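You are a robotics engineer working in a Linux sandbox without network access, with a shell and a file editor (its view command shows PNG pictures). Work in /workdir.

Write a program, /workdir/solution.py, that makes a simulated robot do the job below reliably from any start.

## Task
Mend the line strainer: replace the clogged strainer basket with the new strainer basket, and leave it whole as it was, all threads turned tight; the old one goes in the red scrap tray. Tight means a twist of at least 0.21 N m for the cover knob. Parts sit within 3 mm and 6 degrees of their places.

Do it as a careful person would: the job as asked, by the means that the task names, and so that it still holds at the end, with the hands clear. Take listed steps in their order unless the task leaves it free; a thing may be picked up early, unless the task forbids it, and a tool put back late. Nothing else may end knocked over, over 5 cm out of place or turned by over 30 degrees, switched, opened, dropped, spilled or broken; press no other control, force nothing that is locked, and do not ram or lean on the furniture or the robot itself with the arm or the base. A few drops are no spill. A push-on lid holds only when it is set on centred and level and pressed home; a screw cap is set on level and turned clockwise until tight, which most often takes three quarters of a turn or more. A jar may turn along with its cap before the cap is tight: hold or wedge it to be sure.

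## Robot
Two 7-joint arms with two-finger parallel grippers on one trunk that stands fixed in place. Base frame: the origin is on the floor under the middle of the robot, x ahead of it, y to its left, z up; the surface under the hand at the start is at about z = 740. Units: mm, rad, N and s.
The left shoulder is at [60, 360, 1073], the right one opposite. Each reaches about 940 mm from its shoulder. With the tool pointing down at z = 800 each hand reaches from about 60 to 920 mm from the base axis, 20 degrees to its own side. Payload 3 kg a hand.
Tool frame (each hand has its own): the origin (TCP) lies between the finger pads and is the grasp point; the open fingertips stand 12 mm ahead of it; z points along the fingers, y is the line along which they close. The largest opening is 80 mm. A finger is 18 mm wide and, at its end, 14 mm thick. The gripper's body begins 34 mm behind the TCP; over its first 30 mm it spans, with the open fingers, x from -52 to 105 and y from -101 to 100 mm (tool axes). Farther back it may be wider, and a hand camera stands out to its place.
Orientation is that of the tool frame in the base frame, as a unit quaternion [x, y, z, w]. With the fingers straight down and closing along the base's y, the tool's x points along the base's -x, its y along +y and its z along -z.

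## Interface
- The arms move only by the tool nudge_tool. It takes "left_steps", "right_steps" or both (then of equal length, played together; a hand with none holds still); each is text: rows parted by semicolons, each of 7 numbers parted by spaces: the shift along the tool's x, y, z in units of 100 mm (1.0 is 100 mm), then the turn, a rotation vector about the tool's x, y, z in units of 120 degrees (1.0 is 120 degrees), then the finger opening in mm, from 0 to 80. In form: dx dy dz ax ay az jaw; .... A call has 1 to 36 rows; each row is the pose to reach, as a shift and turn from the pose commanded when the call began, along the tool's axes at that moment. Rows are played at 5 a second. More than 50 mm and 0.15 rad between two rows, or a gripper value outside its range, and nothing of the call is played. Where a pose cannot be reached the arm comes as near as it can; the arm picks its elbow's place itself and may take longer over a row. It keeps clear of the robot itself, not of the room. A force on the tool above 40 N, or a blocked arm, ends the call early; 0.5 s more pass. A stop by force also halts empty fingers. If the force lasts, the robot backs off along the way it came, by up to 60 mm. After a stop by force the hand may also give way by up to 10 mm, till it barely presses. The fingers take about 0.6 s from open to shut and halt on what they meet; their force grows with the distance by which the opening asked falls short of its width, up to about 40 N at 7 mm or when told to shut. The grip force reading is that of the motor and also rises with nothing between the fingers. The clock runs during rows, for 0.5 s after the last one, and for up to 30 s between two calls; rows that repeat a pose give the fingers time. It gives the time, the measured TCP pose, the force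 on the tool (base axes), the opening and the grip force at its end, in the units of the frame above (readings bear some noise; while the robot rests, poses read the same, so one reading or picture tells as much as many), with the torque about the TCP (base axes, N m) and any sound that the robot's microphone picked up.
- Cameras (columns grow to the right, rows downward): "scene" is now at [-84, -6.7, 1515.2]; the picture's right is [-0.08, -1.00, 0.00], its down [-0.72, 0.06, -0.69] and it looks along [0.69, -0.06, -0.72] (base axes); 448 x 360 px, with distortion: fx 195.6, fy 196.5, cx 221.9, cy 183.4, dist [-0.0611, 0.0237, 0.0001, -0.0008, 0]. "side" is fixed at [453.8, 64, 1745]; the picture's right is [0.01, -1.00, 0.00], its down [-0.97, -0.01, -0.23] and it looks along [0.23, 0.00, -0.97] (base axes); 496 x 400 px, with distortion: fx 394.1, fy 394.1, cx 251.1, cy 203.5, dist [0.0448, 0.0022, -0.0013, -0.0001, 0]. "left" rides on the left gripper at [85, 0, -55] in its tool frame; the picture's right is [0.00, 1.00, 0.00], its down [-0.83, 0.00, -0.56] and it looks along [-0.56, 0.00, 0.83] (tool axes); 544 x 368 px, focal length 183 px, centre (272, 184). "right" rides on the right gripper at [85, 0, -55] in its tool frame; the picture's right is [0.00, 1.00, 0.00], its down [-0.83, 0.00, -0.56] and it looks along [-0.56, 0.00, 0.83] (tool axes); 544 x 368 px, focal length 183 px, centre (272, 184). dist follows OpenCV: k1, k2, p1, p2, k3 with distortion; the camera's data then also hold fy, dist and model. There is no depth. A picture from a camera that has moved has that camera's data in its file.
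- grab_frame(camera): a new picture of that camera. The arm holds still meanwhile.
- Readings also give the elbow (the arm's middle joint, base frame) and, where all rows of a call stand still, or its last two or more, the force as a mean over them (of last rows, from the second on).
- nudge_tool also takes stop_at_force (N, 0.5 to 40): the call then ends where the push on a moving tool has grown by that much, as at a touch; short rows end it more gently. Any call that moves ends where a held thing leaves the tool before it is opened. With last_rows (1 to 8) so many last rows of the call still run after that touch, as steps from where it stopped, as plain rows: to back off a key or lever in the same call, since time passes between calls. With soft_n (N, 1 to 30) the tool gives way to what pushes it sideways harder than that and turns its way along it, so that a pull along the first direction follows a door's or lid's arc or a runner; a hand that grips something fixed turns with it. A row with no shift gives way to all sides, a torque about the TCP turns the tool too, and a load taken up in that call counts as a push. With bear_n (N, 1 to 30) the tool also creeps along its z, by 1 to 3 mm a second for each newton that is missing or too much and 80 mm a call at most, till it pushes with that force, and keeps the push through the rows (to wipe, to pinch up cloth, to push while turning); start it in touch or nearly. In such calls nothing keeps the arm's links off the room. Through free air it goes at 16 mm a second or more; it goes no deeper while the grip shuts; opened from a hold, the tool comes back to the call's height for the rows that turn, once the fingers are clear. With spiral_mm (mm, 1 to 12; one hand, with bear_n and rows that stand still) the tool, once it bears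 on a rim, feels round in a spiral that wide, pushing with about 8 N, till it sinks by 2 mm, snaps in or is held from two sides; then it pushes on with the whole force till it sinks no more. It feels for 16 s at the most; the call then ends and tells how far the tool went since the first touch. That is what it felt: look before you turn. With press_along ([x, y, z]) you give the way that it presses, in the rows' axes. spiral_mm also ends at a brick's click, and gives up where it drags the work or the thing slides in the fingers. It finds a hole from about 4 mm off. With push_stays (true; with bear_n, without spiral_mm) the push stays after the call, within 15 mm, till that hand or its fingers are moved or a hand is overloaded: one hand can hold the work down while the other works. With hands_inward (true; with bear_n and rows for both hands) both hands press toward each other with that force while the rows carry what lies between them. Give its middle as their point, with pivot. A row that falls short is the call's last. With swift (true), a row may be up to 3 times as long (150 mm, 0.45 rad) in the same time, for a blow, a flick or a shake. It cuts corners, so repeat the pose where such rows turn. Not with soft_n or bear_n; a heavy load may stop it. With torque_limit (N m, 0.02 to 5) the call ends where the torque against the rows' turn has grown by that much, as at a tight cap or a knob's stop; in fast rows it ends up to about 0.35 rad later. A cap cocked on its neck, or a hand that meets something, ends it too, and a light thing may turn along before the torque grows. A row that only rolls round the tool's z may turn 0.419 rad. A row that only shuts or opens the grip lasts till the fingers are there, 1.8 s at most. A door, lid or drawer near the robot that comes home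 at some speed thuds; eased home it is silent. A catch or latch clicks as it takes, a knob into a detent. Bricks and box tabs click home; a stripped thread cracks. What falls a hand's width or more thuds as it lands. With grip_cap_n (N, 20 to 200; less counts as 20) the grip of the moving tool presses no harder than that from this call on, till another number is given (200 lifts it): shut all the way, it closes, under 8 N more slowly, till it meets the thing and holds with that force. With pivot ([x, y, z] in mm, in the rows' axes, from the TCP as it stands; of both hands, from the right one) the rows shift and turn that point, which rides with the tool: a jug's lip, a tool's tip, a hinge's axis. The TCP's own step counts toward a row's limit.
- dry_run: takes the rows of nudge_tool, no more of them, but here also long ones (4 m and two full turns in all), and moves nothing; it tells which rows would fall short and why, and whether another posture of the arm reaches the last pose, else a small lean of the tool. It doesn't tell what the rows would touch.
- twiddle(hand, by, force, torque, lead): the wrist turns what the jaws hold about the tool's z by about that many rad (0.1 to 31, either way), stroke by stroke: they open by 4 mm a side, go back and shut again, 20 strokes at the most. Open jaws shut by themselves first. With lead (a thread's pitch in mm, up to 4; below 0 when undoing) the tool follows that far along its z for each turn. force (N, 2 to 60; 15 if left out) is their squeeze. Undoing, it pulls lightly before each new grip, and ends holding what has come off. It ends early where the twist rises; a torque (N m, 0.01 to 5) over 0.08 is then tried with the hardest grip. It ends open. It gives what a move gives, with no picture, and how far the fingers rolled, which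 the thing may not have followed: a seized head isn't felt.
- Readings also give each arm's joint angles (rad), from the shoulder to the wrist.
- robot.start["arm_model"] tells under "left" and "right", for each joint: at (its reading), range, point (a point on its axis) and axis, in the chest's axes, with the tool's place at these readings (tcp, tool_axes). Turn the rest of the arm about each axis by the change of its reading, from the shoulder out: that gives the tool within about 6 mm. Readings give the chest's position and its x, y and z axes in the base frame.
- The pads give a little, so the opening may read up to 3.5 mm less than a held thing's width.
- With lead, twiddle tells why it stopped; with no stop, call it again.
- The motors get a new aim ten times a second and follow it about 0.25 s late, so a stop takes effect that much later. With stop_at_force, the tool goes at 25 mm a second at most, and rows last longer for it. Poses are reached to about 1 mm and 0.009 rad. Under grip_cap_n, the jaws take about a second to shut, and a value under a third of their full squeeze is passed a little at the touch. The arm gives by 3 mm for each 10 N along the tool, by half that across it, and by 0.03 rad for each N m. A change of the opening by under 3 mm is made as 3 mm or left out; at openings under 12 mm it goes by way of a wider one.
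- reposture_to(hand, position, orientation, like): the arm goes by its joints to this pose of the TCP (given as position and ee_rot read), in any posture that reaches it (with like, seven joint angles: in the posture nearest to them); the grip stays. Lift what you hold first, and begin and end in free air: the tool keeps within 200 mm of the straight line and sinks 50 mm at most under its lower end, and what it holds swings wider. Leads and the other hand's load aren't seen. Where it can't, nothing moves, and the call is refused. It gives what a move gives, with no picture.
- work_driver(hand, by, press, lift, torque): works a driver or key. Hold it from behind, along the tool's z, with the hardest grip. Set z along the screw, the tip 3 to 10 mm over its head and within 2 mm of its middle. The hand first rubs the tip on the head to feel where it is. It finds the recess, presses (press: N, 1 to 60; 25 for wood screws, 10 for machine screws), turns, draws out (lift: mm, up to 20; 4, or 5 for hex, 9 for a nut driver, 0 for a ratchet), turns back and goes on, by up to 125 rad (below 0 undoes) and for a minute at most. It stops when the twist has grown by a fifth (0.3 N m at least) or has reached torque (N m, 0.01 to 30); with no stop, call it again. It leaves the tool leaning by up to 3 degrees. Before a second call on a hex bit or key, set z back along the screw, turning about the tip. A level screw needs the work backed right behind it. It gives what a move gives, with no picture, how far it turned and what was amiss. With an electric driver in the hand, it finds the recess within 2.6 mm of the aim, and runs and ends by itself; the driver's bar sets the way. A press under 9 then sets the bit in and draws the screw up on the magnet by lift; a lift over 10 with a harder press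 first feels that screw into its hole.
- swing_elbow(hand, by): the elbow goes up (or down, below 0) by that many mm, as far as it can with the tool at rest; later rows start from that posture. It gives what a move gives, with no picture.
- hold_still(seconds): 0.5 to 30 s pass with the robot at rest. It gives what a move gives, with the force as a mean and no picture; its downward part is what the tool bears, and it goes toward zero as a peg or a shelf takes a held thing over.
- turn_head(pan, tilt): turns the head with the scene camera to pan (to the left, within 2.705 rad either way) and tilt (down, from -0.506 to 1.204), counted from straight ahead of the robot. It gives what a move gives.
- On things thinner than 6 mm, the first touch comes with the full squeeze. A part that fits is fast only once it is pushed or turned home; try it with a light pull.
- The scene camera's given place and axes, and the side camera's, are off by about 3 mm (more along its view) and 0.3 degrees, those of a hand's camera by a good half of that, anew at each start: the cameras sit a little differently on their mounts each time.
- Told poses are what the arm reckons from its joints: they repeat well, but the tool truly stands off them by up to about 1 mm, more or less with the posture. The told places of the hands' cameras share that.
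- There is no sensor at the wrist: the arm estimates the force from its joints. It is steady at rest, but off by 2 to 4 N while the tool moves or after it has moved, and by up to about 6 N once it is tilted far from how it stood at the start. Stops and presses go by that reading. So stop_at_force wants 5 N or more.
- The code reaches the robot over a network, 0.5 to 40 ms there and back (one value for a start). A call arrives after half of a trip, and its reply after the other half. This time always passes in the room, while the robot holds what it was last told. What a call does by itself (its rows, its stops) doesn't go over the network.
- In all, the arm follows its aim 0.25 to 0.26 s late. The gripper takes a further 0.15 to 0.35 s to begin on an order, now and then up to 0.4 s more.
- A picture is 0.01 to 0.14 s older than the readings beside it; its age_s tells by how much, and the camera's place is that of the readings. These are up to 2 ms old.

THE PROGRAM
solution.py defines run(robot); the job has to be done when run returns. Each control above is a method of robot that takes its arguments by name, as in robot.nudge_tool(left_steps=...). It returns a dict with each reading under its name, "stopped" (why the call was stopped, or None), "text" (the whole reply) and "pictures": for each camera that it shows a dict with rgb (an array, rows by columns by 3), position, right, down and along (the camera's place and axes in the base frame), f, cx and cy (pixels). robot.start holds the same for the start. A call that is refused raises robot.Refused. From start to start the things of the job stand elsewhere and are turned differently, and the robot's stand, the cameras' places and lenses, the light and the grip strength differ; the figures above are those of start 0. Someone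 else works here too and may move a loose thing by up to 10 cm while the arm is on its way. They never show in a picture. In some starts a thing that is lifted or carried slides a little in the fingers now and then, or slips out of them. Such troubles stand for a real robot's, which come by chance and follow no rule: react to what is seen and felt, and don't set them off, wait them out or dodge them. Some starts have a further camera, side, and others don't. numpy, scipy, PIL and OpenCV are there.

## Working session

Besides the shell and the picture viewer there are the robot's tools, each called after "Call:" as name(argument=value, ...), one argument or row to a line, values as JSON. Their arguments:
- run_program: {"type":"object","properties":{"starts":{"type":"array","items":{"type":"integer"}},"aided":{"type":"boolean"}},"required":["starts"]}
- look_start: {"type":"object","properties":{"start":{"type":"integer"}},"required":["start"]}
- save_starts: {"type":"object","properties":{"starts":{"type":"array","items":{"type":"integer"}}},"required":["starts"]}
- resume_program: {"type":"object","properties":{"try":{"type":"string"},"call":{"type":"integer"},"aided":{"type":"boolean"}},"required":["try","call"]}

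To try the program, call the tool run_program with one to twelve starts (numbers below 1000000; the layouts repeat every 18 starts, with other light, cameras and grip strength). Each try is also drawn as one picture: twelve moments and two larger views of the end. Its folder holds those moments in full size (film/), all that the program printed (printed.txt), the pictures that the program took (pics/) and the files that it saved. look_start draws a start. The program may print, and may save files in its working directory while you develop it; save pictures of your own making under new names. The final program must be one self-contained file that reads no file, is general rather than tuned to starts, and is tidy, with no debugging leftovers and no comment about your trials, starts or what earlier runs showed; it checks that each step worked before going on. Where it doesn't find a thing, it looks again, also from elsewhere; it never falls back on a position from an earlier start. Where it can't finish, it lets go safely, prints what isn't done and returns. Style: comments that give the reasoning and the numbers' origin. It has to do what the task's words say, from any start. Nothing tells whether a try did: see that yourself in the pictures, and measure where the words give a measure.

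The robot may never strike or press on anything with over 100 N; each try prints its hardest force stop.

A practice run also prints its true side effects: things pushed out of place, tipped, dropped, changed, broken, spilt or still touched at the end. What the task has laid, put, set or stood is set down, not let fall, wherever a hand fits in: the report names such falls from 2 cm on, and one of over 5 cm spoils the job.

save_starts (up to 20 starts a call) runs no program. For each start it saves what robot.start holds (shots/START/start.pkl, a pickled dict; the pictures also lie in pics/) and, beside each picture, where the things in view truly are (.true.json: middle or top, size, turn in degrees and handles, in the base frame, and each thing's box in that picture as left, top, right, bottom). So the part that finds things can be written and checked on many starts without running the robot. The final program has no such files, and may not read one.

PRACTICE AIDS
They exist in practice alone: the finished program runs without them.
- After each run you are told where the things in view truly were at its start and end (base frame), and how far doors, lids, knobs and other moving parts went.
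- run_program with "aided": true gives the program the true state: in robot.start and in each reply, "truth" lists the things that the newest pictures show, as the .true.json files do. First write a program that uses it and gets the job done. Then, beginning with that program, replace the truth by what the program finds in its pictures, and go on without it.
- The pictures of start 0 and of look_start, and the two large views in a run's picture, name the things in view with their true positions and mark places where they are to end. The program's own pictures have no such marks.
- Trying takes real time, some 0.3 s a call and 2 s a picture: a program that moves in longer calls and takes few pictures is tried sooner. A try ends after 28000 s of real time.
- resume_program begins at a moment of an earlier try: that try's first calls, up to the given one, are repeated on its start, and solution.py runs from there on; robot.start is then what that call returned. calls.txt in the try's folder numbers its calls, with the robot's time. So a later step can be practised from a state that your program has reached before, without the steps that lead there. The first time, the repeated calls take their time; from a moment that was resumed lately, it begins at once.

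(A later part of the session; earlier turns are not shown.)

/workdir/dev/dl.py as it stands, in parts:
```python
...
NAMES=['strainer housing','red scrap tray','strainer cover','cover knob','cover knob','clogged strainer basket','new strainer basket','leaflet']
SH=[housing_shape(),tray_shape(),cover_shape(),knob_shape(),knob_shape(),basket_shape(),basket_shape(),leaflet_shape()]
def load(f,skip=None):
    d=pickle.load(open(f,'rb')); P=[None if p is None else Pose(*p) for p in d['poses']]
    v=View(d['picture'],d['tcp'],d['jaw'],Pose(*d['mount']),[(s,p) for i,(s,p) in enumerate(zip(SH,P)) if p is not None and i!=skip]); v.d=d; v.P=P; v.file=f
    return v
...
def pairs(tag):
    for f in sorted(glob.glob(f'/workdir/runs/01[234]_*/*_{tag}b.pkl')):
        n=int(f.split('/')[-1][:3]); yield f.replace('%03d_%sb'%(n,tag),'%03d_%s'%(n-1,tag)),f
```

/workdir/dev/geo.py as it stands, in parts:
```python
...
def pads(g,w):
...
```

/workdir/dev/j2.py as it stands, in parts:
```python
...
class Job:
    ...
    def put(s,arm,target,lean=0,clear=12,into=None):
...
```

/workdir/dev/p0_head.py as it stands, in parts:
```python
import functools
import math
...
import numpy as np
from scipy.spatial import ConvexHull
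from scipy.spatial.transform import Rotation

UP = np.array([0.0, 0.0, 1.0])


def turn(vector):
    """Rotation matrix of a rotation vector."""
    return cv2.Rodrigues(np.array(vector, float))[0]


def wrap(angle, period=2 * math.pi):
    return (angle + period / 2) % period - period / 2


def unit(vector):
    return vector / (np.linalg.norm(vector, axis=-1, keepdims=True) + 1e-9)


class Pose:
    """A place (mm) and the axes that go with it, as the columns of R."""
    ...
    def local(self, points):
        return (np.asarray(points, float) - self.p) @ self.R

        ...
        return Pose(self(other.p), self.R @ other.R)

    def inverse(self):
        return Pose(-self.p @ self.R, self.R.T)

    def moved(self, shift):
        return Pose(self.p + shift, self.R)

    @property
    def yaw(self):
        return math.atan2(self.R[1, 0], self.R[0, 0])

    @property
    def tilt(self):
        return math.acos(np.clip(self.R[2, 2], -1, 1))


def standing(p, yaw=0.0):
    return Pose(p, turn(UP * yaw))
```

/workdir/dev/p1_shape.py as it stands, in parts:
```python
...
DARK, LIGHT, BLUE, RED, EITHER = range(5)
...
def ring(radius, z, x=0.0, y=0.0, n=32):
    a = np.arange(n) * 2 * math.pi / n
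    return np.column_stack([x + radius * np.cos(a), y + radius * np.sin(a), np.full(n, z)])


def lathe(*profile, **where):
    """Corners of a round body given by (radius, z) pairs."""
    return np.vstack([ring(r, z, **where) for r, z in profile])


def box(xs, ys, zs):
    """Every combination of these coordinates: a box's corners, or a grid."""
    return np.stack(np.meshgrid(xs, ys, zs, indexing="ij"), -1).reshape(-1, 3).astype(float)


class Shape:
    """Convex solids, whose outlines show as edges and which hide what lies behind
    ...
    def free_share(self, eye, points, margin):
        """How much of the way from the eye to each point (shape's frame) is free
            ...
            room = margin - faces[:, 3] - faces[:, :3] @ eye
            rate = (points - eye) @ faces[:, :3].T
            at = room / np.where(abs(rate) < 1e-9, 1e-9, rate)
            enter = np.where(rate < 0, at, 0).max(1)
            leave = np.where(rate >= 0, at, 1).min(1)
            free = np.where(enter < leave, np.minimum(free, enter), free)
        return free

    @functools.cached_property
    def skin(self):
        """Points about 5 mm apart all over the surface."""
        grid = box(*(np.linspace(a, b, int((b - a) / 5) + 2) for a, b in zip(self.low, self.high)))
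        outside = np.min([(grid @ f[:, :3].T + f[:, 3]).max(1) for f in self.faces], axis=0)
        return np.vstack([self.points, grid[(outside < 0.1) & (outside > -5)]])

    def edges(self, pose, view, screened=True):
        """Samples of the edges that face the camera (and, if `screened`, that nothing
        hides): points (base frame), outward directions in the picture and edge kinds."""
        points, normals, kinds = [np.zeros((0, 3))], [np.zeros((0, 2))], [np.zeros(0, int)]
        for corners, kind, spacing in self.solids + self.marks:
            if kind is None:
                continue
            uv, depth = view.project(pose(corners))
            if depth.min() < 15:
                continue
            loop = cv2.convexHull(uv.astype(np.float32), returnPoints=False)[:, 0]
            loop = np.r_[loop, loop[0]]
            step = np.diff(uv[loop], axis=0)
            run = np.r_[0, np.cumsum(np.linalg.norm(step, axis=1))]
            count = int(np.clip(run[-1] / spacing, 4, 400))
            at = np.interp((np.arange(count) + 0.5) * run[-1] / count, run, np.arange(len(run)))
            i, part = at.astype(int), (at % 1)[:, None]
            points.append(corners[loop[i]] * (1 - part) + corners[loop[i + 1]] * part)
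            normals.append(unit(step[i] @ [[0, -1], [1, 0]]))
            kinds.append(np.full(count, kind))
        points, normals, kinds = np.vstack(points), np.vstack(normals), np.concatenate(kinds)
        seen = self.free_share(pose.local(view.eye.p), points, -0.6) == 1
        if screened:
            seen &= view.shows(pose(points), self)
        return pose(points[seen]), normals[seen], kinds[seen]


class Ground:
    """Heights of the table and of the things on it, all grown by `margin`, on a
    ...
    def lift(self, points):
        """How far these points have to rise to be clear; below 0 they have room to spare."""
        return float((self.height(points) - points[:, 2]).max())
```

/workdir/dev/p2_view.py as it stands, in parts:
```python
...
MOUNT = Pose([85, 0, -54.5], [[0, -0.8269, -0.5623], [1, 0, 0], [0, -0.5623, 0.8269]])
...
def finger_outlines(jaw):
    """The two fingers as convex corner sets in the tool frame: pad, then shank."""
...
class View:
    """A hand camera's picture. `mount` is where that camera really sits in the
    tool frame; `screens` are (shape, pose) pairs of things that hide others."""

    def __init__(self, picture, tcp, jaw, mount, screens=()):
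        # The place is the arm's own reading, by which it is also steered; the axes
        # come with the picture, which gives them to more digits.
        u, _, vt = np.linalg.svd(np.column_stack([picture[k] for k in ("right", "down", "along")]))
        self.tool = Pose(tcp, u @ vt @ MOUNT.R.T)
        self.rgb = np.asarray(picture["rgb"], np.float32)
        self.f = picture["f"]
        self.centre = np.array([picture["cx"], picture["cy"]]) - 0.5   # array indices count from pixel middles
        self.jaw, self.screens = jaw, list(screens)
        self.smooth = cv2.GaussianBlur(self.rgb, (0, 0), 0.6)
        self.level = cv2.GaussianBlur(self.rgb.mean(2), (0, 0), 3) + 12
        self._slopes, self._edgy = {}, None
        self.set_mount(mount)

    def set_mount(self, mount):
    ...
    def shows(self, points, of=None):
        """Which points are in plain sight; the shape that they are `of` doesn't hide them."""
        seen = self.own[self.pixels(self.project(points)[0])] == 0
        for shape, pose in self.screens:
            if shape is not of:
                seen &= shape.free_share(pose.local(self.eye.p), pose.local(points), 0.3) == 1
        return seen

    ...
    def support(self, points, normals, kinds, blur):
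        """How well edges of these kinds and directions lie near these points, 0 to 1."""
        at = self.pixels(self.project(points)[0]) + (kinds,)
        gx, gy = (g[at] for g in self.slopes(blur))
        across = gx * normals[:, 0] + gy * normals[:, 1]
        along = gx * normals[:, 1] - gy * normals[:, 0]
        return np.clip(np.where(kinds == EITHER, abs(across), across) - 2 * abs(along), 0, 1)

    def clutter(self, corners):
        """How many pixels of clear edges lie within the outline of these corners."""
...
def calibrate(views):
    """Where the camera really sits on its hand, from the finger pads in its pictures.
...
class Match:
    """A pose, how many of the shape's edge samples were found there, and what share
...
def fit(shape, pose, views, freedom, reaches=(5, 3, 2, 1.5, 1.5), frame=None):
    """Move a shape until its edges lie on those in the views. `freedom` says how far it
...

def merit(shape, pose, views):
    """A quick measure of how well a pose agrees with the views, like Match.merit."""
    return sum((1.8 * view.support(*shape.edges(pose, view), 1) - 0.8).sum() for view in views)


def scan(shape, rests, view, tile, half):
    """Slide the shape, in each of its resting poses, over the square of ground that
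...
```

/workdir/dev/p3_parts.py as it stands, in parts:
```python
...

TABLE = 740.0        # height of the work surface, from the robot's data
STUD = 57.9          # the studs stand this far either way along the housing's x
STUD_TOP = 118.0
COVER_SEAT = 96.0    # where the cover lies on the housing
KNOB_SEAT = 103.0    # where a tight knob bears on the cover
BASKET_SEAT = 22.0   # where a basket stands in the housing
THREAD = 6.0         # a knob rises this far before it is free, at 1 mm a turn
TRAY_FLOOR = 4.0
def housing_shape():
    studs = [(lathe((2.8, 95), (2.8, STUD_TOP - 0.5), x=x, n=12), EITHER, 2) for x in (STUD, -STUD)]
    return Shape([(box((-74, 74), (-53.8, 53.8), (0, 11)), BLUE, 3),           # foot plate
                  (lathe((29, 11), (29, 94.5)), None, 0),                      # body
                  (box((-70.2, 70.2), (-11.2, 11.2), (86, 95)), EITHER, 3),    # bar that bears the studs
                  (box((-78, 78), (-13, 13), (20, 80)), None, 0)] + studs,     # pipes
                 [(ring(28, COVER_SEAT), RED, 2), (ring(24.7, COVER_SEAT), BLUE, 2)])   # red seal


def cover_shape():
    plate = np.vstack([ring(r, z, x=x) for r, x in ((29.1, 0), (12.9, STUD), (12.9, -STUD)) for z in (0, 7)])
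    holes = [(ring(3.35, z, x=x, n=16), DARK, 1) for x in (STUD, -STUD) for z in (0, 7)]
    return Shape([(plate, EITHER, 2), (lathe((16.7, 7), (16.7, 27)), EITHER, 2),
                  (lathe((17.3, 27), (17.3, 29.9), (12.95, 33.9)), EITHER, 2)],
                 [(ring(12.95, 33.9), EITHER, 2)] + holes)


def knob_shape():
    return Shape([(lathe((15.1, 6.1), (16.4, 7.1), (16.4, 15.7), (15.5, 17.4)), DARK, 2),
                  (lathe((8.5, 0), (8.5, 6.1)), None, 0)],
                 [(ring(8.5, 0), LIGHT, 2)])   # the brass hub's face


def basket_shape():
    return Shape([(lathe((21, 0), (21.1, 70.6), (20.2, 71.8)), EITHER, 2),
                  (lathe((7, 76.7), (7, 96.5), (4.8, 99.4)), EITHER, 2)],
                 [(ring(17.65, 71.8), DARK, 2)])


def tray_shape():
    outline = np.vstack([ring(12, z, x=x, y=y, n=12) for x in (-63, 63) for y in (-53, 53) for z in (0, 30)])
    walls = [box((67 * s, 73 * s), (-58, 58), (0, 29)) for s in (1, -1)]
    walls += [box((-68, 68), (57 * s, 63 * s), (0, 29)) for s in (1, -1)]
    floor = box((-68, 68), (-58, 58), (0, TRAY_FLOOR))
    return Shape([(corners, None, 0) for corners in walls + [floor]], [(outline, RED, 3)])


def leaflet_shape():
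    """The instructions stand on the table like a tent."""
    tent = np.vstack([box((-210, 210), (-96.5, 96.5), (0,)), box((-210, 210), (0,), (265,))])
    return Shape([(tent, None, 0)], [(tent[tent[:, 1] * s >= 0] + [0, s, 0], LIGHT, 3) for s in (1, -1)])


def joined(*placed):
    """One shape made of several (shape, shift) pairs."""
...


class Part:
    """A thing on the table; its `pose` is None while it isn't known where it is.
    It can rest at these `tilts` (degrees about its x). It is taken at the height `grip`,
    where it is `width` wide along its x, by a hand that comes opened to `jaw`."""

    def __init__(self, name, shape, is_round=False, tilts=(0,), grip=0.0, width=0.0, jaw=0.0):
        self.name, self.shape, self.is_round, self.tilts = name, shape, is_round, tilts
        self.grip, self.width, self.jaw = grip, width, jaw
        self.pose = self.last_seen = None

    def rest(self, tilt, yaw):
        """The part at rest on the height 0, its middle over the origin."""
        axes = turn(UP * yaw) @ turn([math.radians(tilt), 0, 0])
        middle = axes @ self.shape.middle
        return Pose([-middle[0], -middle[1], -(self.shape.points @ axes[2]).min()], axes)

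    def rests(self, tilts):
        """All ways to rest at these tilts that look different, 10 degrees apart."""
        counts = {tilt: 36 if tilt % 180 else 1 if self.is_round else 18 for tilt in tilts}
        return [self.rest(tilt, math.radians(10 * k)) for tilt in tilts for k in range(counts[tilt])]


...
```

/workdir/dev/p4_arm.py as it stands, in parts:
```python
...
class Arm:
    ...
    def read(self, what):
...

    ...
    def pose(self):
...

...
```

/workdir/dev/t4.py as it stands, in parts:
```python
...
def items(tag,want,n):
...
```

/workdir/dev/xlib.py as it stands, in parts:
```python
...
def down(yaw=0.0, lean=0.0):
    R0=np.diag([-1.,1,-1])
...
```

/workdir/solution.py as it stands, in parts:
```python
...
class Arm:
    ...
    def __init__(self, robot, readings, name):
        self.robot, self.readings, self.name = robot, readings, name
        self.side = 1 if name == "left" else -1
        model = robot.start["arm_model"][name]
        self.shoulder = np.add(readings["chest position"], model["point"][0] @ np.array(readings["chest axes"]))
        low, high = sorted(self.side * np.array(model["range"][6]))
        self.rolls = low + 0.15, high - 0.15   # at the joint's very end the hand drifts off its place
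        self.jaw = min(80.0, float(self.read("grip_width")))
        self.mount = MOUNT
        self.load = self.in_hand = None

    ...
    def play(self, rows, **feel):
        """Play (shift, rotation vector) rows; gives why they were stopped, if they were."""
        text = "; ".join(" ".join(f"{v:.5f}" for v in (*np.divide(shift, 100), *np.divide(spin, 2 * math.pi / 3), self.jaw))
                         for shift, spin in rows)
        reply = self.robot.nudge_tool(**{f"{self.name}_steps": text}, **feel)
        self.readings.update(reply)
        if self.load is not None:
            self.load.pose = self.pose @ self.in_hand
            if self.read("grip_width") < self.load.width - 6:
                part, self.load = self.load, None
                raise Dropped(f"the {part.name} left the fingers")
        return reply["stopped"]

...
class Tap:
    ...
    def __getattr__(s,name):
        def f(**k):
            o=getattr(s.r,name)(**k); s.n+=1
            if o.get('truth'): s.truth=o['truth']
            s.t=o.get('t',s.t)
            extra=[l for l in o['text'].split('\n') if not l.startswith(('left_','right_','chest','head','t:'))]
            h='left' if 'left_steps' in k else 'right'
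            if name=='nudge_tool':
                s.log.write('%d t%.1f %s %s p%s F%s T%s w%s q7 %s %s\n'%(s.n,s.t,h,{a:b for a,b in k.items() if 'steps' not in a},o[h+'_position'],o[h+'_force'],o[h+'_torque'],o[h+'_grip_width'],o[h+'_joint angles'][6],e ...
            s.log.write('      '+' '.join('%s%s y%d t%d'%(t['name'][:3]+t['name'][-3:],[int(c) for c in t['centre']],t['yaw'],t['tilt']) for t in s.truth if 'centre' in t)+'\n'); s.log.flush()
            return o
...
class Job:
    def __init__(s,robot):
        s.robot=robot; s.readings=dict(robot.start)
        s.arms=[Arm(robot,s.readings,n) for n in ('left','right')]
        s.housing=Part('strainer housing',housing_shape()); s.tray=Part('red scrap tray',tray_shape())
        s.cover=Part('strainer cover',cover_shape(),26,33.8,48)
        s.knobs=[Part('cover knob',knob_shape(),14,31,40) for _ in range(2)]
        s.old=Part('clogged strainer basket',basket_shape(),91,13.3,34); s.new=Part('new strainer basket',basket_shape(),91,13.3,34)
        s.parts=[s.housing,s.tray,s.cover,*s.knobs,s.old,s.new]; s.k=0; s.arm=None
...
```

View /workdir/v/a.png

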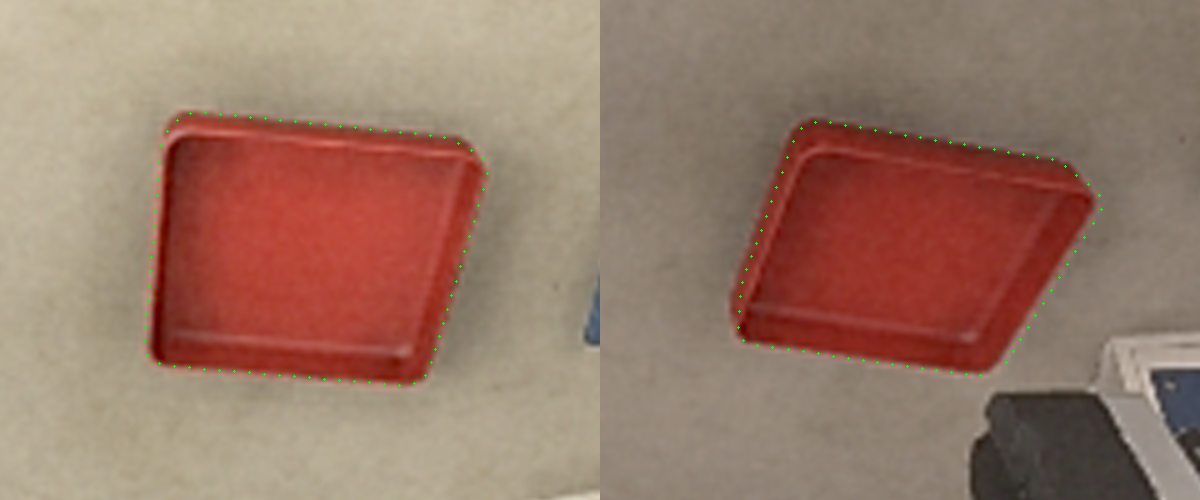

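```bash
cd /workdir && python3 - <<'E'
s=open('dev/p3_parts.py').read()
s=s.replace('''    outline = np.vstack([ring(12, z, x=x, y=y, n=12) for x in (-63, 63) for y in (-53, 53) for z in (0, 30)])
    walls = [box((67 * s, 73 * s), (-58, 58), (0, 29)) for s in (1, -1)]
    walls += [box((-68, 68), (57 * s, 63 * s), (0, 29)) for s in (1, -1)]
    floor = box((-68, 68), (-58, 58), (0, TRAY_FLOOR))''','''    outline = np.vstack([ring(r, z, x=x, y=y, n=12) for x in (-63, 63) for y in (-53, 53) for r, z in ((7.5, 0), (12, 29))])
    walls = [box((66 * s, 70 * s), (-58, 58), (0, 29)) for s in (1, -1)]
    walls += [box((-68, 68), (56 * s, 60 * s), (0, 29)) for s in (1, -1)]
    floor = box((-68, 68), (-58, 58), (0, TRAY_FLOOR))''')
s=s.replace('''    """The instructions stand on the table like a tent."""''','''    """The instructions stand on the table like a tent, their light face toward the robot."""''')
s=s.replace("[(tent[tent[:, 1] * s >= 0] + [0, s, 0], LIGHT, 3) for s in (1, -1)])","[(tent[tent[:, 1] >= 0] + [0, 1, 0], LIGHT, 3)])")
open('dev/p3_parts.py','w').write(s)
E
cat > dev/t7.py <<'E'
exec(open('/workdir/dev/dl.py').read())
from collections import defaultdict
R=defaultdict(list)
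for tag in ('knob','take','put'):
  for a,b in list(pairs(tag)):
    va,vb=load(a),load(b); P=va.P
    if tag=='put': i=0
    else: i=int(np.argmin([np.linalg.norm(p.p[:2]-va.tool.p[:2])+0.3*abs(p.p[2]+SH[k].high[2]+22-va.tool.p[2]) if k>1 else 1e9 for k,p in enumerate(P)]))
    fr=(3,3,1,0,0,.03*(i<3)); g=vb.P[i]
    m=fit(SH[i],g,[va,vb],fr)
    ld=va.d['load']; pt=[0,0,SH[i].high[2]] if i else m.pose.local(va.tool.p*[1,1,0]+UP*850)
    for v in (va,vb):
        m1=fit(SH[i],g,[v],fr); d=(m1.pose(pt)-m.pose(pt))@v.tool.R
        R[tag,NAMES[i][-14:],'' if ld is None else NAMES[ld][-6:]].append([*d,57.3*wrap(m1.pose.yaw-m.pose.yaw),m1.share,m.share,m.found])
np.set_printoptions(precision=2)
for k,r in R.items():
    r=np.array(r); print(k,len(r),'mean',r[:,:4].mean(0),'sd',r[:,:4].std(0),'max',abs(r[:,:4]).max(0),'share min',r[:,4:].min(0),'med',np.median(r[:,4]).round(2))
E
python3 dev/t7.py
```

```text
('knob', 'cover knob', '') 76 mean [-0.2   0.04  0.15  0.  ] sd [0.39 0.09 0.29 0.  ] max [1.13 0.32 0.91 0.  ] share min [  0.74   0.76 115.  ] med 0.79
('take', 'trainer basket', '') 56 mean [-0.07  0.04  0.08  0.  ] sd [0.18 0.06 0.19 0.  ] max [0.46 0.19 0.51 0.  ] share min [ 0.76  0.77 87.  ] med 0.91
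('take', 'strainer cover', '') 30 mean [ 0.03  0.06 -0.03 -0.03] sd [0.17 0.06 0.19 0.08] max [0.45 0.15 0.48 0.26] share min [  0.7    0.73 608.  ] med 0.77
('take', 'cover knob', '') 52 mean [ 0.04  0.04 -0.03  0.  ] sd [0.2  0.06 0.18 0.  ] max [0.63 0.15 0.57 0.  ] share min [  0.89   0.94 148.  ] med 0.98
('put', 'rainer housing', 'basket') 24 mean [ 0.03 -0.06 -0.07 -0.03] sd [0.43 0.12 0.8  0.05] max [0.97 0.28 1.71 0.14] share min [  0.77   0.77 423.  ] med 0.89
('put', 'rainer housing', ' cover') 26 mean [-0.19  0.05  0.31 -0.01] sd [0.27 0.1  0.41 0.11] max [0.65 0.35 0.95 0.26] share min [  0.74   0.78 462.  ] med 0.88
('put', 'rainer housing', 'r knob') 52 mean [-0.16 -0.03  0.15 -0.04] sd [0.37 0.16 0.37 0.13] max [1.21 0.54 1.05 0.53] share min [  0.8    0.72 186.  ] med 0.91
```

```bash
cd /workdir && cat > dev/t7.py <<'E'
exec(open('/workdir/dev/dl.py').read())
from collections import defaultdict
R=defaultdict(list); Z=defaultdict(list)
for tag in ('knob','put'):
  for a,b in list(pairs(tag)):
    va,vb=load(a),load(b); P=va.P; i=0; run=a.split('/')[-2]
    g=vb.P[i]; m=fit(SH[i],g,[va,vb],(3,3,1,0,0,.03))
    ld=va.d['load']; pt=m.pose.local(va.tool.p*[1,1,0]+UP*850)
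    if tag=='put':
      for name,z in (('740',740),('prev',np.mean(Z[run]))):
        m1=fit(SH[i],g.moved(UP*(z-g.p[2])),[va],(3,3,0,0,0,.03)); d=(m1.pose(pt)-m.pose(pt))@va.tool.R
        R[name,NAMES[ld][-6:]].append([*d,57.3*wrap(m1.pose.yaw-m.pose.yaw),m1.share,m.share,m.found])
    else: Z[run].append(m.pose.p[2])
np.set_printoptions(precision=2)
for k,r in R.items():
    r=np.array(r); print(k,len(r),'mean',r[:,:4].mean(0),'sd',r[:,:4].std(0),'max',abs(r[:,:4]).max(0),'share min',r[:,4:].min(0),'med',np.median(r[:,4]).round(2))
print(np.array([np.array(z)-740 for z in Z.values()]).T)
# in-hand
Q=defaultdict(list)
for f in sorted(glob.glob('runs/01[234]_*/*_gripped.pkl')+glob.glob('runs/01[234]_*/*_before put.pkl')):
    v=load(f); i=v.d['load']; g=v.P[i]; sh=SH[i]
    c=[t for t in v.d['truth'] if t['name']==NAMES[i] and 'centre' in t]
    if not c: continue
    t=min(c,key=lambda t:np.linalg.norm(np.array(t['centre'][:2])-g.p[:2])); tz=t['foot_top_z'][0]-g.p[2]
    slides=[0] if 'gripped' in f else np.arange(-2,21,1.0)
    s=max(slides,key=lambda s:merit(sh,g.moved(-UP*s),[v]))
    m=fit(sh,g.moved(-UP*s),[v],(1,0.5,2,0.01,.06,.03*(i==2)),(4,3,2,1.5,1.5),frame=v.tool)
    d=(m.pose.p-g.p)@v.tool.R; rot=57.3*Rotation.from_matrix(m.pose.R@g.R.T).as_rotvec()@v.tool.R
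    e=(m.pose(sh.middle)-t['centre'])@v.tool.R
    Q[NAMES[i][-14:],f[-11:-4]].append([*e,*rot,m.share])
    if abs(tz)>2 or abs(d[2])>2: print(f[-34:],NAMES[i][-9:],'true dz %.1f'%tz,'tilt',t['tilt'],'s',s,'fit',d,rot,'%.2f'%m.share)
for k,r in Q.items():
    r=np.array(r); print(k,len(r),'mean',r.mean(0),'sd',r.std(0),'max',abs(r[:,:6]).max(0),'minshare %.2f'%r[:,6].min())
E
python3 dev/t7.py
```

```text
('740', 'basket') 12 mean [ 0.02 -0.05  0.11 -0.03] sd [0.31 0.1  0.4  0.07] max [0.64 0.25 0.65 0.14] share min [  0.81   0.77 423.  ] med 0.89
('prev', 'basket') 12 mean [-0.01 -0.05  0.26 -0.04] sd [0.32 0.11 0.35 0.07] max [0.57 0.25 0.74 0.14] share min [  0.81   0.77 423.  ] med 0.89
('740', ' cover') 13 mean [-0.15  0.02  0.26  0.06] sd [0.17 0.08 0.31 0.07] max [0.5  0.17 0.85 0.19] share min [  0.82   0.78 462.  ] med 0.88
('prev', ' cover') 13 mean [-0.11  0.03  0.15  0.07] sd [0.17 0.07 0.27 0.06] max [0.33 0.17 0.46 0.2 ] share min [  0.83   0.78 462.  ] med 0.89
('740', 'r knob') 26 mean [-0.14 -0.06 -0.02  0.02] sd [0.37 0.19 0.31 0.11] max [1.   0.69 1.05 0.24] share min [  0.77   0.72 186.  ] med 0.88
('prev', 'r knob') 26 mean [-0.11 -0.07 -0.12  0.01] sd [0.39 0.2  0.32 0.1 ] max [0.87 0.6  0.89 0.25] share min [  0.78   0.72 186.  ] med 0.88
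[[ 0.3   0.12  0.04  0.71 -0.25  0.14  0.21 -0.01 -0.86  0.15  0.1  -0.29 -0.57  0.79  0.55  0.93  0.66 -0.07 -0.23]
 [-0.3  -0.44  0.16  0.21 -0.36 -0.47  1.2  -0.24 -1.31 -0.8   0.82 -0.7  -1.22  0.15  0.34  0.35  0.38 -0.16 -0.51]]
runs/013_start2/011_before put.pkl ner cover true dz -4.2 tilt 0 s 4.0 fit [0.37 0.09 4.33] [0.17 0.5  1.98] 0.87
runs/013_start3/016_before put.pkl er basket true dz -17.7 tilt 0 s 18.0 fit [-0.86 -0.6  18.33] [ 0.24 -0.83 -0.  ] 0.93
runs/013_start3/022_before put.pkl er basket true dz -5.6 tilt 0 s 6.0 fit [-1.95 -0.77  5.29] [ 0.23 -1.13 -0.  ] 0.93
runs/013_start3/028_before put.pkl ner cover true dz -4.9 tilt 1 s 5.0 fit [0.36 0.2  5.34] [0.06 0.04 3.47] 0.87
runs/013_start3/040_before put.pkl over knob true dz -5.4 tilt 3 s 7.0 fit [-0.23  0.14  6.63] [-0.03 -4.01  0.  ] 0.72
uns/014_start10/034_before put.pkl over knob true dz -2.7 tilt 0 s 3.0 fit [-0.23  0.12  2.82] [ 0.13 -0.43  0.  ] 0.89
uns/014_start18/016_before put.pkl er basket true dz -16.6 tilt 0 s 16.0 fit [-0.92  0.63 17.08] [-0.24 -0.55  0.  ] 0.86
runs/014_start8/040_before put.pkl over knob true dz -4.2 tilt 1 s 4.0 fit [-0.35 -0.01  3.93] [ 0.01 -0.09  0.  ] 0.88
('cover knob', 'ore put') 64 mean [-0.31 -0.21  0.56  0.   -0.68 -0.    0.86] sd [0.52 0.4  0.49 0.07 0.63 0.   0.02] max [1.77 1.16 1.57 0.22 4.01 0.  ] minshare 0.72
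('strainer cover', 'gripped') 34 mean [-0.1  -0.24  0.32  0.04  0.23  0.08  0.79] sd [0.53 0.42 0.4  0.09 0.15 0.2  0.08] max [1.36 1.04 1.55 0.25 0.57 0.63] minshare 0.62
('strainer cover', 'ore put') 31 mean [-0.02 -0.13  0.23  0.05  0.23  0.22  0.86] sd [0.46 0.46 0.41 0.12 0.2  0.71 0.04] max [0.88 0.94 1.05 0.3  0.62 3.47] minshare 0.77
('trainer basket', 'gripped') 35 mean [-0.42 -0.28  0.67  0.04 -0.38 -0.    0.91] sd [0.58 0.51 0.52 0.14 0.74 0.   0.09] max [1.75 1.15 2.24 0.44 2.07 0.  ] minshare 0.67
('trainer basket', 'ore put') 33 mean [-0.71 -0.21  0.35  0.03 -0.66 -0.    0.89] sd [0.4  0.58 0.64 0.18 0.19 0.   0.06] max [1.54 1.53 2.11 0.53 1.13 0.  ] minshare 0.73
('cover knob', 'gripped') 26 mean [-0.12 -0.12  0.23  0.03 -0.73  0.    0.81] sd [0.42 0.45 0.2  0.1  0.21 0.   0.03] max [0.96 1.24 0.58 0.31 1.05 0.  ] minshare 0.76
```

```bash
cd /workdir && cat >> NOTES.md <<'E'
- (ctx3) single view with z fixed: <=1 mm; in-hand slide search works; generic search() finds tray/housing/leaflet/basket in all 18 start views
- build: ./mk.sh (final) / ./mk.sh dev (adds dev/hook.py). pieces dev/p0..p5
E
python3 - <<'E'
s=open('dev/p1_shape.py').read()
a=s.index("    @functools.cached_property"); b=s.index("    def edges(")
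s=s[:a]+'''    @functools.cached_property
    def skin(self):
        """Points about 5 mm apart all over the surface."""
        points = [self.points]
        for (corners, _, _), faces in zip(self.solids, self.faces):
            grid = box(*(np.linspace(a, b, int((b - a) / 5) + 2) for a, b in zip(corners.min(0), corners.max(0))))
            outside = (grid @ faces[:, :3].T + faces[:, 3]).max(1)
            points.append(grid[(outside < 0.1) & (outside > -3)])
        return np.vstack(points)

'''+s[b:]
open('dev/p1_shape.py','w').write(s)
s=open('dev/p0_head.py').read()
s=s.replace("from scipy.spatial import ConvexHull","from scipy.spatial import ConvexHull, cKDTree")
s=s.replace('''def unit(vector):''','''def length(vector):
    return float(np.linalg.norm(vector))


def unit(vector):''')
s=s.replace('''UP = np.array([0.0, 0.0, 1.0])
''','''UP = np.array([0.0, 0.0, 1.0])
FLAT = np.array([1.0, 1.0, 0.0])
TABLE = 740.0   # height of the work surface, from the robot's data


class Trouble(Exception):
    """A step did not work."""
''')
s=s.replace('''    @property
    def yaw(self):''','''    def spun(self, angle):
        """Turned about its own z."""
        return Pose(self.p, self.R @ turn(UP * angle))

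    @property
    def yaw(self):''')
open('dev/p0_head.py','w').write(s)
s=open('dev/p3_parts.py').read()
s=s.replace("TABLE = 740.0        # height of the work surface, from the robot's data\n","")
s=s.replace("STUD_TOP = 118.0\n","").replace("STUD_TOP - 0.5","117.5")
s=s.replace("lathe((21, 0), (21.1, 70.6), (20.2, 71.8))","lathe((20.2, 0), (21.1, 1.2), (21.1, 70.6), (20.2, 71.8))")
s=s[:s.index("class Part:")]+'''class Room:
    """What a thing rides on when it stands by itself."""
    pose = Pose([0, 0, 0])


class Part:
    """A thing of the job. It rides on a `base` (the room, another part or a hand) at the
    pose `local`, which is None while it is lost. It can come to rest at these `tilts`
    (degrees about its x). It is taken at one of the heights `grips`, where it is round and
    `width` wide, with the fingers opened to `jaw` and at most `slant` degrees off its axis."""

    def __init__(self, name, shape, is_round=False, tilts=(0,), grips=(), width=0.0, jaw=0.0, slant=100):
        self.name, self.shape, self.is_round, self.tilts = name, shape, is_round, tilts
        self.grips, self.width, self.jaw, self.slant = grips, width, jaw, slant
        self.base, self.local, self.last_seen = Room, None, None

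    @property
    def pose(self):
        return None if self.local is None or self.base.pose is None else self.base.pose @ self.local

    @pose.setter
    def pose(self, pose):
        self.local = self.base.pose.inverse() @ pose

    def lose(self):
        self.base, self.local, self.last_seen = Room, None, self.pose or self.last_seen

    def rest(self, tilt, yaw):
        """The part at rest on the height 0, its middle over the origin."""
        axes = turn(UP * yaw) @ turn([math.radians(tilt), 0, 0])
        middle = axes @ self.shape.middle
        return Pose([-middle[0], -middle[1], -(self.shape.points @ axes[2]).min()], axes)

    def rests(self):
        """All ways to rest that look different, 10 degrees apart."""
        counts = {tilt: 36 if tilt % 180 else 1 if self.is_round else 18 for tilt in self.tilts}
        return [self.rest(tilt, math.radians(10 * k)) for tilt in self.tilts for k in range(counts[tilt])]

    def refine(self, pose, views, reach):
        """Fit the part from a pose that is up to `reach` pixels off. One view can't tell
        height from distance, so the height is then kept; two also show a thing that is propped up."""
        reaches, stereo = (reach, 0.6 * reach, 3, 2, 1.5, 1.5), len(views) > 1
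        yaw = 0 if self.is_round and pose.tilt < 0.05 else 0.1
        match = fit(self.shape, pose, views, (5, 5, 2 * stereo, 0, 0, yaw), reaches)
        if stereo and len(self.tilts) > 1:
            loose = fit(self.shape, pose, views, (5, 5, 5, 0.2, 0.2, 0.2), (1.5 * reach, reach) + reaches)
            if loose.pose.tilt < 0.06:
                loose = fit(self.shape, standing(loose.pose.p, loose.pose.yaw), views, (5, 5, 2, 0, 0, yaw))
            if loose.merit > match.merit + 0.1 * match.found:
                return loose
        return match

    def search(self, views, ground, centre, radius, guesses=()):
        """The best match among the guesses and all ways to rest within `radius` of `centre`."""
        shape, rests = self.shape, self.rests()
        half = max(20.0, shape.size / 4)
        count = int(radius / half / 2 + 0.5)
        steps = np.arange(-count, count + 1) * 2 * half
        patch = box(*[np.linspace(-half, half, 8)] * 2, (0,))
        leads = []
        for tile in box(steps, steps, (0,)) + centre * FLAT:
            # A thing that is carried may have come down on top of another one.
            levels, cells = np.unique(ground.height(tile + patch).round(), return_counts=True)
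            for level in levels[cells >= 8] if self.grips else [TABLE]:
                for view in views:
                    leads += sorted(scan(shape, rests, view, tile + UP * level, half), key=lambda lead: -lead[0])[:3]
        # The scan minds neither what hides a pose nor whether something else is there.
        leads.sort(key=lambda lead: -lead[0])
        leads = [(pose, blur) for _, pose, blur in leads if abs(ground.lift(pose(shape.skin))) < 12][:150]
        leads = sorted(leads, key=lambda lead: -merit(shape, lead[0], views, lead[1]))[:8]
        leads += [(pose, 2) for pose in sorted(guesses, key=lambda pose: -merit(shape, pose, views, 2))[:3]]
        matches = [self.refine(pose, views, 2 + 2 * blur) for pose, blur in leads]
        return max(matches, key=lambda match: match.merit, default=Match(None))
'''
open('dev/p3_parts.py','w').write(s)
s=open('dev/p2_view.py').read()
s=s.replace('''def merit(shape, pose, views):''','''def merit(shape, pose, views, blur=1):''').replace("view.support(*shape.edges(pose, view), 1)","view.support(*shape.edges(pose, view), blur)")
s=s.replace('''`screens` are (shape, pose) pairs of things that hide others."""

    def __init__(self, picture, tcp, jaw, mount, screens=()):''','''`things` are the parts that may hide others."""

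    def __init__(self, picture, tcp, jaw, mount, things=()):''')
s=s.replace("self.jaw, self.screens = jaw, list(screens)","self.jaw, self.things = jaw, things\n        self.held = {part: part.pose for part in things if isinstance(part.base, Arm)}")
s=s.replace('''        for shape, pose in self.screens:
            if shape is not of:
                seen &= shape.free_share(''','''        for part in self.things:
            pose = self.held.get(part) or part.pose
            if pose is not None and part.shape is not of:
                seen &= part.shape.free_share(''')
open('dev/p2_view.py','w').write(s)
E
cat > dev/p4_arm.py <<'E'


# ---------------------------------------------------------------------------
# Moving an arm
# ---------------------------------------------------------------------------

DOWN = np.diag([-1.0, 1.0, -1.0])   # fingers down, camera on the side of -x
TOUCH = 6.0                         # N; the force reading is off by up to 4 N while the arm moves
WRIST = lathe((60, 0), (52, -30), (30, -52), (8, -60), n=16)   # the wrist's underside, about its middle
STILL = (np.zeros(3), np.zeros(3))


@functools.lru_cache(None)
def hand_skin(jaw):
    """The hand's surface in the tool frame. The spans are from the robot's data; the lower
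    corners of the camera and of the box opposite it were measured by touch."""
    body = box((-32, 32), (-101, 101), (-34, -110))
    corners = ((-52, -45), (-32, -34), (32, -34), (95.5, -49), (105, -60))
    camera = np.vstack([box((x,), (-24, 24), (z, -110)) for x, z in corners])
    flange = lathe((50, -110), (50, -160), n=16)
    return Shape([(solid, None, 0) for solid in finger_outlines(jaw) + [body, camera, flange]]).skin


def tilt_of(pose):
    """The least rotation that takes fingers that point straight down to those of this pose."""
    axis = np.cross(-UP, pose.R[:, 2])
    return unit(axis) * math.atan2(length(axis), -pose.R[2, 2])


def paced(states, step):
    """States along the line through these, `step` mm and 0.12 rad apart at most (a row may turn 0.15)."""
    gaps = np.diff(states, axis=0)
    swing = np.linalg.norm(gaps[:, 3:6], axis=1) + abs(gaps[:, 6])
    run = np.r_[0, np.cumsum(np.maximum(np.linalg.norm(gaps[:, :3], axis=1) / step, swing / 0.12) + 1e-9)]
    at = np.linspace(0, run[-1], int(run[-1]) + 2)
    return np.column_stack([np.interp(at, run, column) for column in np.transpose(states)])


class Arm:
    """One arm. Its roll is the hand's turn about the fingers, anticlockwise from above,
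    and 0 with the camera toward the shoulder. A state is a pose as seven numbers (place,
    tilt, heading), between which the hand turns the way that its last joint allows."""

    def __init__(self, robot, readings, name):
        self.robot, self.readings, self.name = robot, readings, name
        self.side = 1 if name == "left" else -1
        model = robot.start["arm_model"][name]
        self.shoulder = np.add(readings["chest position"], model["point"][0] @ np.array(readings["chest axes"]))
        low, high = sorted(self.side * np.array(model["range"][6]))
        self.rolls = low + 0.15, high - 0.15   # at the joint's very end the hand drifts off its place
        self.jaw = min(80.0, round(float(self.read("grip_width"))))
        self.mount, self.load = MOUNT, None

    def read(self, what):
        return np.array(self.readings[f"{self.name}_{what}"], float)

    @property
    def pose(self):
        return Pose(self.read("position"), Rotation.from_quat(self.read("ee_rot")).as_matrix())

    def bearing(self, p):
        return math.atan2(p[1] - self.shoulder[1], p[0] - self.shoulder[0])

    def at(self, p, roll=0.0):
        """The hand at p, pointing straight down."""
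        return Pose(p, turn(UP * (self.bearing(p) + roll)) @ DOWN)

    def unwrap(self, roll):
        middle = sum(self.rolls) / 2
        return wrap(roll - middle) + middle

    def roll_of(self, pose):
        return self.unwrap(Pose(pose.p, turn(-tilt_of(pose)) @ pose.R @ DOWN).yaw - self.bearing(pose.p))

    def state(self, pose):
        return np.r_[pose.p, tilt_of(pose), self.roll_of(pose) + self.bearing(pose.p)]

    @staticmethod
    def pose_of(state):
        return Pose(state[:3], turn(state[3:6]) @ turn(UP * state[6]) @ DOWN)

    def wrist(self, pose):
        """Where the wrist lies with the hand at this pose and the elbow up, and whether the
        joints allow it. From the arm's model: the wrist is 207 mm behind the TCP and 88 mm
        aside; upper arm 327, forearm 393, its axis 0.21 rad steeper than the line to the wrist."""
        along, forearm = pose.R[:, 2], unit((pose.p - self.shoulder) * FLAT)
        for _ in range(3):
            aside = unit(along * (forearm @ along) - forearm)
            wrist = pose.p - 207 * along + 88 * aside
            span, ahead = length(wrist - self.shoulder), unit((wrist - self.shoulder) * FLAT)
            bend = math.acos(min(1.0, (span ** 2 + 393 ** 2 - 327 ** 2) / (2 * 393 * span)))
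            dip = math.asin((wrist - self.shoulder)[2] / span) - bend - 0.21
            forearm = ahead * math.cos(dip) + UP * math.sin(dip)
        roll = self.unwrap(math.atan2(aside @ pose.R[:, 1], aside @ pose.R[:, 0]))
        # With the hand in line with the forearm the wrist would flip over.
        bent = along @ (ahead * math.sin(dip) - UP * math.cos(dip)) > 0.15
        rolled = all(self.rolls[0] <= r <= self.rolls[1] for r in (roll, self.roll_of(pose)))
        return wrist, 250 < span < 708 and bent and rolled

    def reaches(self, pose):
        return self.wrist(pose)[1]

    def skin(self, pose, jaw=None):
        """The surface of wrist, hand and load with the hand at this pose."""
        points = [self.wrist(pose)[0] + WRIST, pose(hand_skin(jaw or self.jaw or self.width))]
        if self.load is not None:
            points.append((pose @ self.load.local)(self.load.shape.skin))
        return np.vstack(points)

    @property
    def width(self):
        return round(float(self.read("grip_width")))

    def play(self, rows, **feel):
        """Play (shift, rotation vector) rows; gives why they were stopped, if they were."""
        text = "; ".join(" ".join(f"{v:.5f}" for v in (*shift / 100, *spin / (2 * math.pi / 3), self.jaw))
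                         for shift, spin in rows)
        try:
            self.readings.update(self.robot.nudge_tool(**{f"{self.name}_steps": text}, **feel))
        except self.robot.Refused as refusal:
            raise Trouble(f"a move was refused: {refusal}")
        if self.load is not None and self.width < self.load.width - 6:
            part, self.load = self.load, None
            part.lose()
            raise Trouble(f"the {part.name} slipped out of the fingers")
        return self.readings["stopped"]

    def follow(self, states, step, rest=2, **feel):
        """Go through these states; the arm lags by 0.25 s, so the last one is repeated."""
        poses = [self.pose_of(state) for state in paced([self.state(self.pose), *states], step)[1:]]
        poses += poses[-1:] * rest
        for first in range(0, len(poses), 36):
            back = self.pose.inverse()
            rows = [(q.p, Rotation.from_matrix(q.R).as_rotvec()) for q in (back @ q for q in poses[first:first + 36])]
            stopped = self.play(rows, **feel)
            if stopped:
                return stopped

    def go(self, goal, by=(), step=25.0, within=1.2):
        """A move through free air, made good until it ends `within` so many mm. The arm
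        sticks within 0.6 mm of its aim, so much less than a millimetre can't be had."""
        for _ in range(4):
            stopped = self.follow([*by, self.state(goal)], step)
            if stopped:
                raise Trouble(f"the {self.name} arm was stopped on its way: {stopped}")
            off, by = goal.inverse() @ self.pose, ()
            miss = length(off.p) + 60 * length(Rotation.from_matrix(off.R).as_rotvec())
            if miss < within:
                return
        if miss > max(3, within):
            raise Trouble(f"the {self.name} arm falls {miss:.0f} mm short")

    def feel(self, goal, force=TOUCH, step=4.0):
        """Move slowly; tells whether the hand met something."""
        return self.follow([self.state(goal)], step, rest=1, stop_at_force=force) is not None

    def spin(self, angle, step=0.4, rest=0, **feel):
        """Roll about the fingers, anticlockwise from above; gives why it stopped, if it did."""
        count = int(abs(angle) / step) + 1
        rows = [(np.zeros(3), -UP * angle * i / count) for i in range(1, count + 1)]
        return self.play(rows + rows[-1:] * rest, **feel)

    def open(self, jaw):
        """A stop by force also halts the fingers, so the opening is checked."""
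        self.jaw, self.load = jaw, None
        for _ in range(3):
            if abs(self.width - jaw) <= 1.5:
                return
            self.play([STILL])
        if self.width < jaw - 3:
            raise Trouble(f"the {self.name} hand doesn't open")

    def grip(self, part):
        self.jaw = 0
        for _ in range(2):
            self.play([STILL])
            if abs(self.width - part.width) <= 3.5:
                return
        raise Trouble(f"the fingers missed the {part.name}")
E
cat > dev/p5_job.py <<'E'


# ---------------------------------------------------------------------------
# Looking about and getting about
# ---------------------------------------------------------------------------

SURE = 0.6      # a right fit finds 0.65 to 0.95 of the edges from close by, a wrong one under 0.45
LIKELY = 0.4    # from afar, enough to go and have a closer look
BERTH = 12.0    # mm kept from everything on the way, and HEADROOM more over it:
HEADROOM = 10.0   # a load can slide about 18 mm in the fingers before it falls
CLOSE = 2.5     # mm kept from everything where the hand grips or lets go
OVERVIEW = TABLE + 250   # from this height a hand's camera sees some 700 mm of the table


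class Bench:
    """The arms and the things, and how to find the things and move among them."""

    def __init__(self, robot):
        self.robot, self.readings = robot, dict(robot.start)
        self.arms = [Arm(robot, self.readings, name) for name in ("left", "right")]
        self.active, self.overviews = None, []
        self.housing = Part("housing", housing_shape())
        self.tray = Part("scrap tray", tray_shape())
        self.leaflet = Part("leaflet", leaflet_shape())
        # The first grip keeps the fingertips 3 mm or more over what the part stands on. The
        # tilts besides 0, 90 and 180 are those at which a part lies on two of its rims.
        self.cover = Part("cover", cover_shape(), False, (0, 116, 180), (26,), 33.8, 48)
        self.knobs = [Part("knob", knob_shape(), True, (0, 43, 90, 180), (15, 18, 11, 5), 31, 40, 180) for _ in range(2)]
        self.old, self.new = (Part(f"{age} basket", basket_shape(), True, (0, 90), (91,), 13.4, 34)
                              for age in ("clogged", "new"))
        self.parts = [self.housing, self.tray, self.leaflet, self.cover, *self.knobs, self.old, self.new]
        # Where the parts go in the housing; a knob first rests on the start of its thread.
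        self.studs = [standing([x, 0, KNOB_SEAT + THREAD]) for x in (STUD, -STUD)]
        self.seats = {self.cover: [standing(UP * COVER_SEAT)], self.old: [standing(UP * BASKET_SEAT)],
                      self.new: [standing(UP * BASKET_SEAT)], self.knobs[0]: self.studs, self.knobs[1]: self.studs}

    def ground(self, margin, without=None):
        return Ground([(part.shape, part.pose) for part in self.parts if part is not without and part.pose], margin)

    def above(self, arm, pose):
        """This pose of the hand, raised until hand and load pass over everything."""
        return pose.moved(UP * max(0.0, self.ground(BERTH, arm.load).lift(arm.skin(pose)) + HEADROOM))

    def travel(self, arm, goal, within=1.5):
        """Up, across and down. A load is kept as low as the things on the way allow, so that
        it doesn't fall far if it slips. The other arm is put out of the way first."""
        if self.active is not arm:
            other, = (a for a in self.arms if a is not arm)
            self.park(other)
            self.active = arm
        self.fly(arm, goal, within)

    def park(self, arm):
        # In front of its own shoulder and high up, where the other arm doesn't come.
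        goal = arm.at(np.r_[arm.shoulder[:2] + [390, 70 * arm.side], OVERVIEW + 10])
        if length(arm.pose.p - goal.p) > 10:
            self.fly(arm, goal, within=10)

    def fly(self, arm, goal, within):
        ground = self.ground(BERTH, arm.load)
        path = paced([arm.state(arm.pose), arm.state(goal)], 8)
        need = np.array([state[2] + ground.lift(arm.skin(arm.pose_of(state))) + HEADROOM for state in path])
        need[[0, -1]] = np.maximum(need[[0, -1]], path[[0, -1], 2])
        heights = np.minimum(np.maximum.accumulate(need), np.maximum.accumulate(need[::-1])[::-1])
        if arm.load is None:
            heights[:] = heights.max()
        by = [np.r_[path[k, :2], heights[i:i + 2].max(), path[k, 3:]] for i in range(len(path) - 1) for k in (i, i + 1)]
        arm.go(goal, by, 35 if arm.load is None else 20, within)

    def look(self, arm):
        picture = self.robot.grab_frame(camera=arm.name)["pictures"][arm.name]
        return View(picture, arm.pose.p, float(arm.read("grip_width")), arm.mount, self.parts)

    def look_from_other_side(self, arm):
        turned = (self.above(arm, arm.pose.spun(angle)) for angle in (math.pi, 2.2, -2.2, 1.2, -1.2))
        self.travel(arm, next(filter(arm.reaches, turned), arm.pose), within=4)
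        return self.look(arm)

    def hover(self, point, roll=0.0):
        """Bring a hand over the point, or as near to it as one reaches."""
        arms = [arm for arm in self.arms if arm.load is not None] or self.arms
        arm = min(arms, key=lambda a: length(point - a.shoulder) - 80 * (a is self.active))
        outward, far = unit((point - arm.shoulder) * FLAT), length((point - arm.shoulder) * FLAT)
        for span in np.arange(np.clip(far, 400, 800), 399, -20):
            pose = self.above(arm, arm.at(point + outward * (span - far), roll * -arm.side))
            if arm.reaches(pose):
                self.travel(arm, pose, within=4)
                return arm
        raise Trouble("no arm gets there to look")

    def settle(self, part, views):
        """Fit a part that should be about where it is thought to be; else it counts as lost."""
        pose = part.pose
        leads = scan(part.shape, [pose.moved(-pose.p)], views[0], pose.p, 10)
        matches = [part.refine(start, views, 6) for start in [pose] + [lead[1] for lead in leads]]
        match = max(matches, key=lambda m: m.merit)
        if match.share < SURE or match.found < 40:
            part.lose()
            return False
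        part.pose = match.pose
        return True

    def examine(self, part, arm, thorough=False):
        """Look at a part from close above it; tells whether it is there."""
        views = [self.look(arm)]
        if thorough or part.pose.tilt > 0.05:
            views.append(self.look_from_other_side(arm))
        if part.base is self.housing:
            pose = part.pose
            if not self.settle(self.housing, views):
                return False
            if length(part.pose.p - pose.p) > 4:
                return self.settle(part, views)
        return self.settle(part, views)

    def viewpoints(self, part):
        """(place to look from, roll, radius to search): round where the part was, then all over."""
        if part.last_seen is not None:
            for roll, radius in ((0, 140), (2.6, 140), (-1.6, 260)):
                yield part.last_seen.p, roll, radius
        for x, y in ((480, 0), (750, 0), (700, 350), (700, -350), (450, 400), (450, -400)):
            for roll in (0, 2.6):
                yield np.array([x, y, 0]), roll, 450

    def find(self, part):
        """Look for a lost part from one place after another, and make sure of it from close by."""
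        sought, guesses, views = self.as_seen(part), [], []
        if part.grips and part.last_seen is not None:
            # It may have sunk straight down, or back into the housing, perhaps not all the way.
            guesses = [part.last_seen.moved(-UP * fall) for fall in range(0, 150, 3)]
            guesses += [self.housing.pose @ seat.moved(UP * rise) for seat in self.seats[part] for rise in range(0, 78, 3)]
        for point, roll, radius in self.viewpoints(part):
            views.append(self.look(self.hover(point * FLAT + UP * OVERVIEW, roll)))
            if len(views) < 2:
                continue
            match = sought.search(views[-3:], self.ground(0), point, radius, guesses)
            if match.share >= LIKELY:
                last = part.last_seen
                # Nothing tells the two ends of a part apart, so it is taken to have turned least.
                part.pose = match.pose.spun(math.pi * (last is not None and match.pose.R[:, 0] @ last.R[:, 0] < 0))
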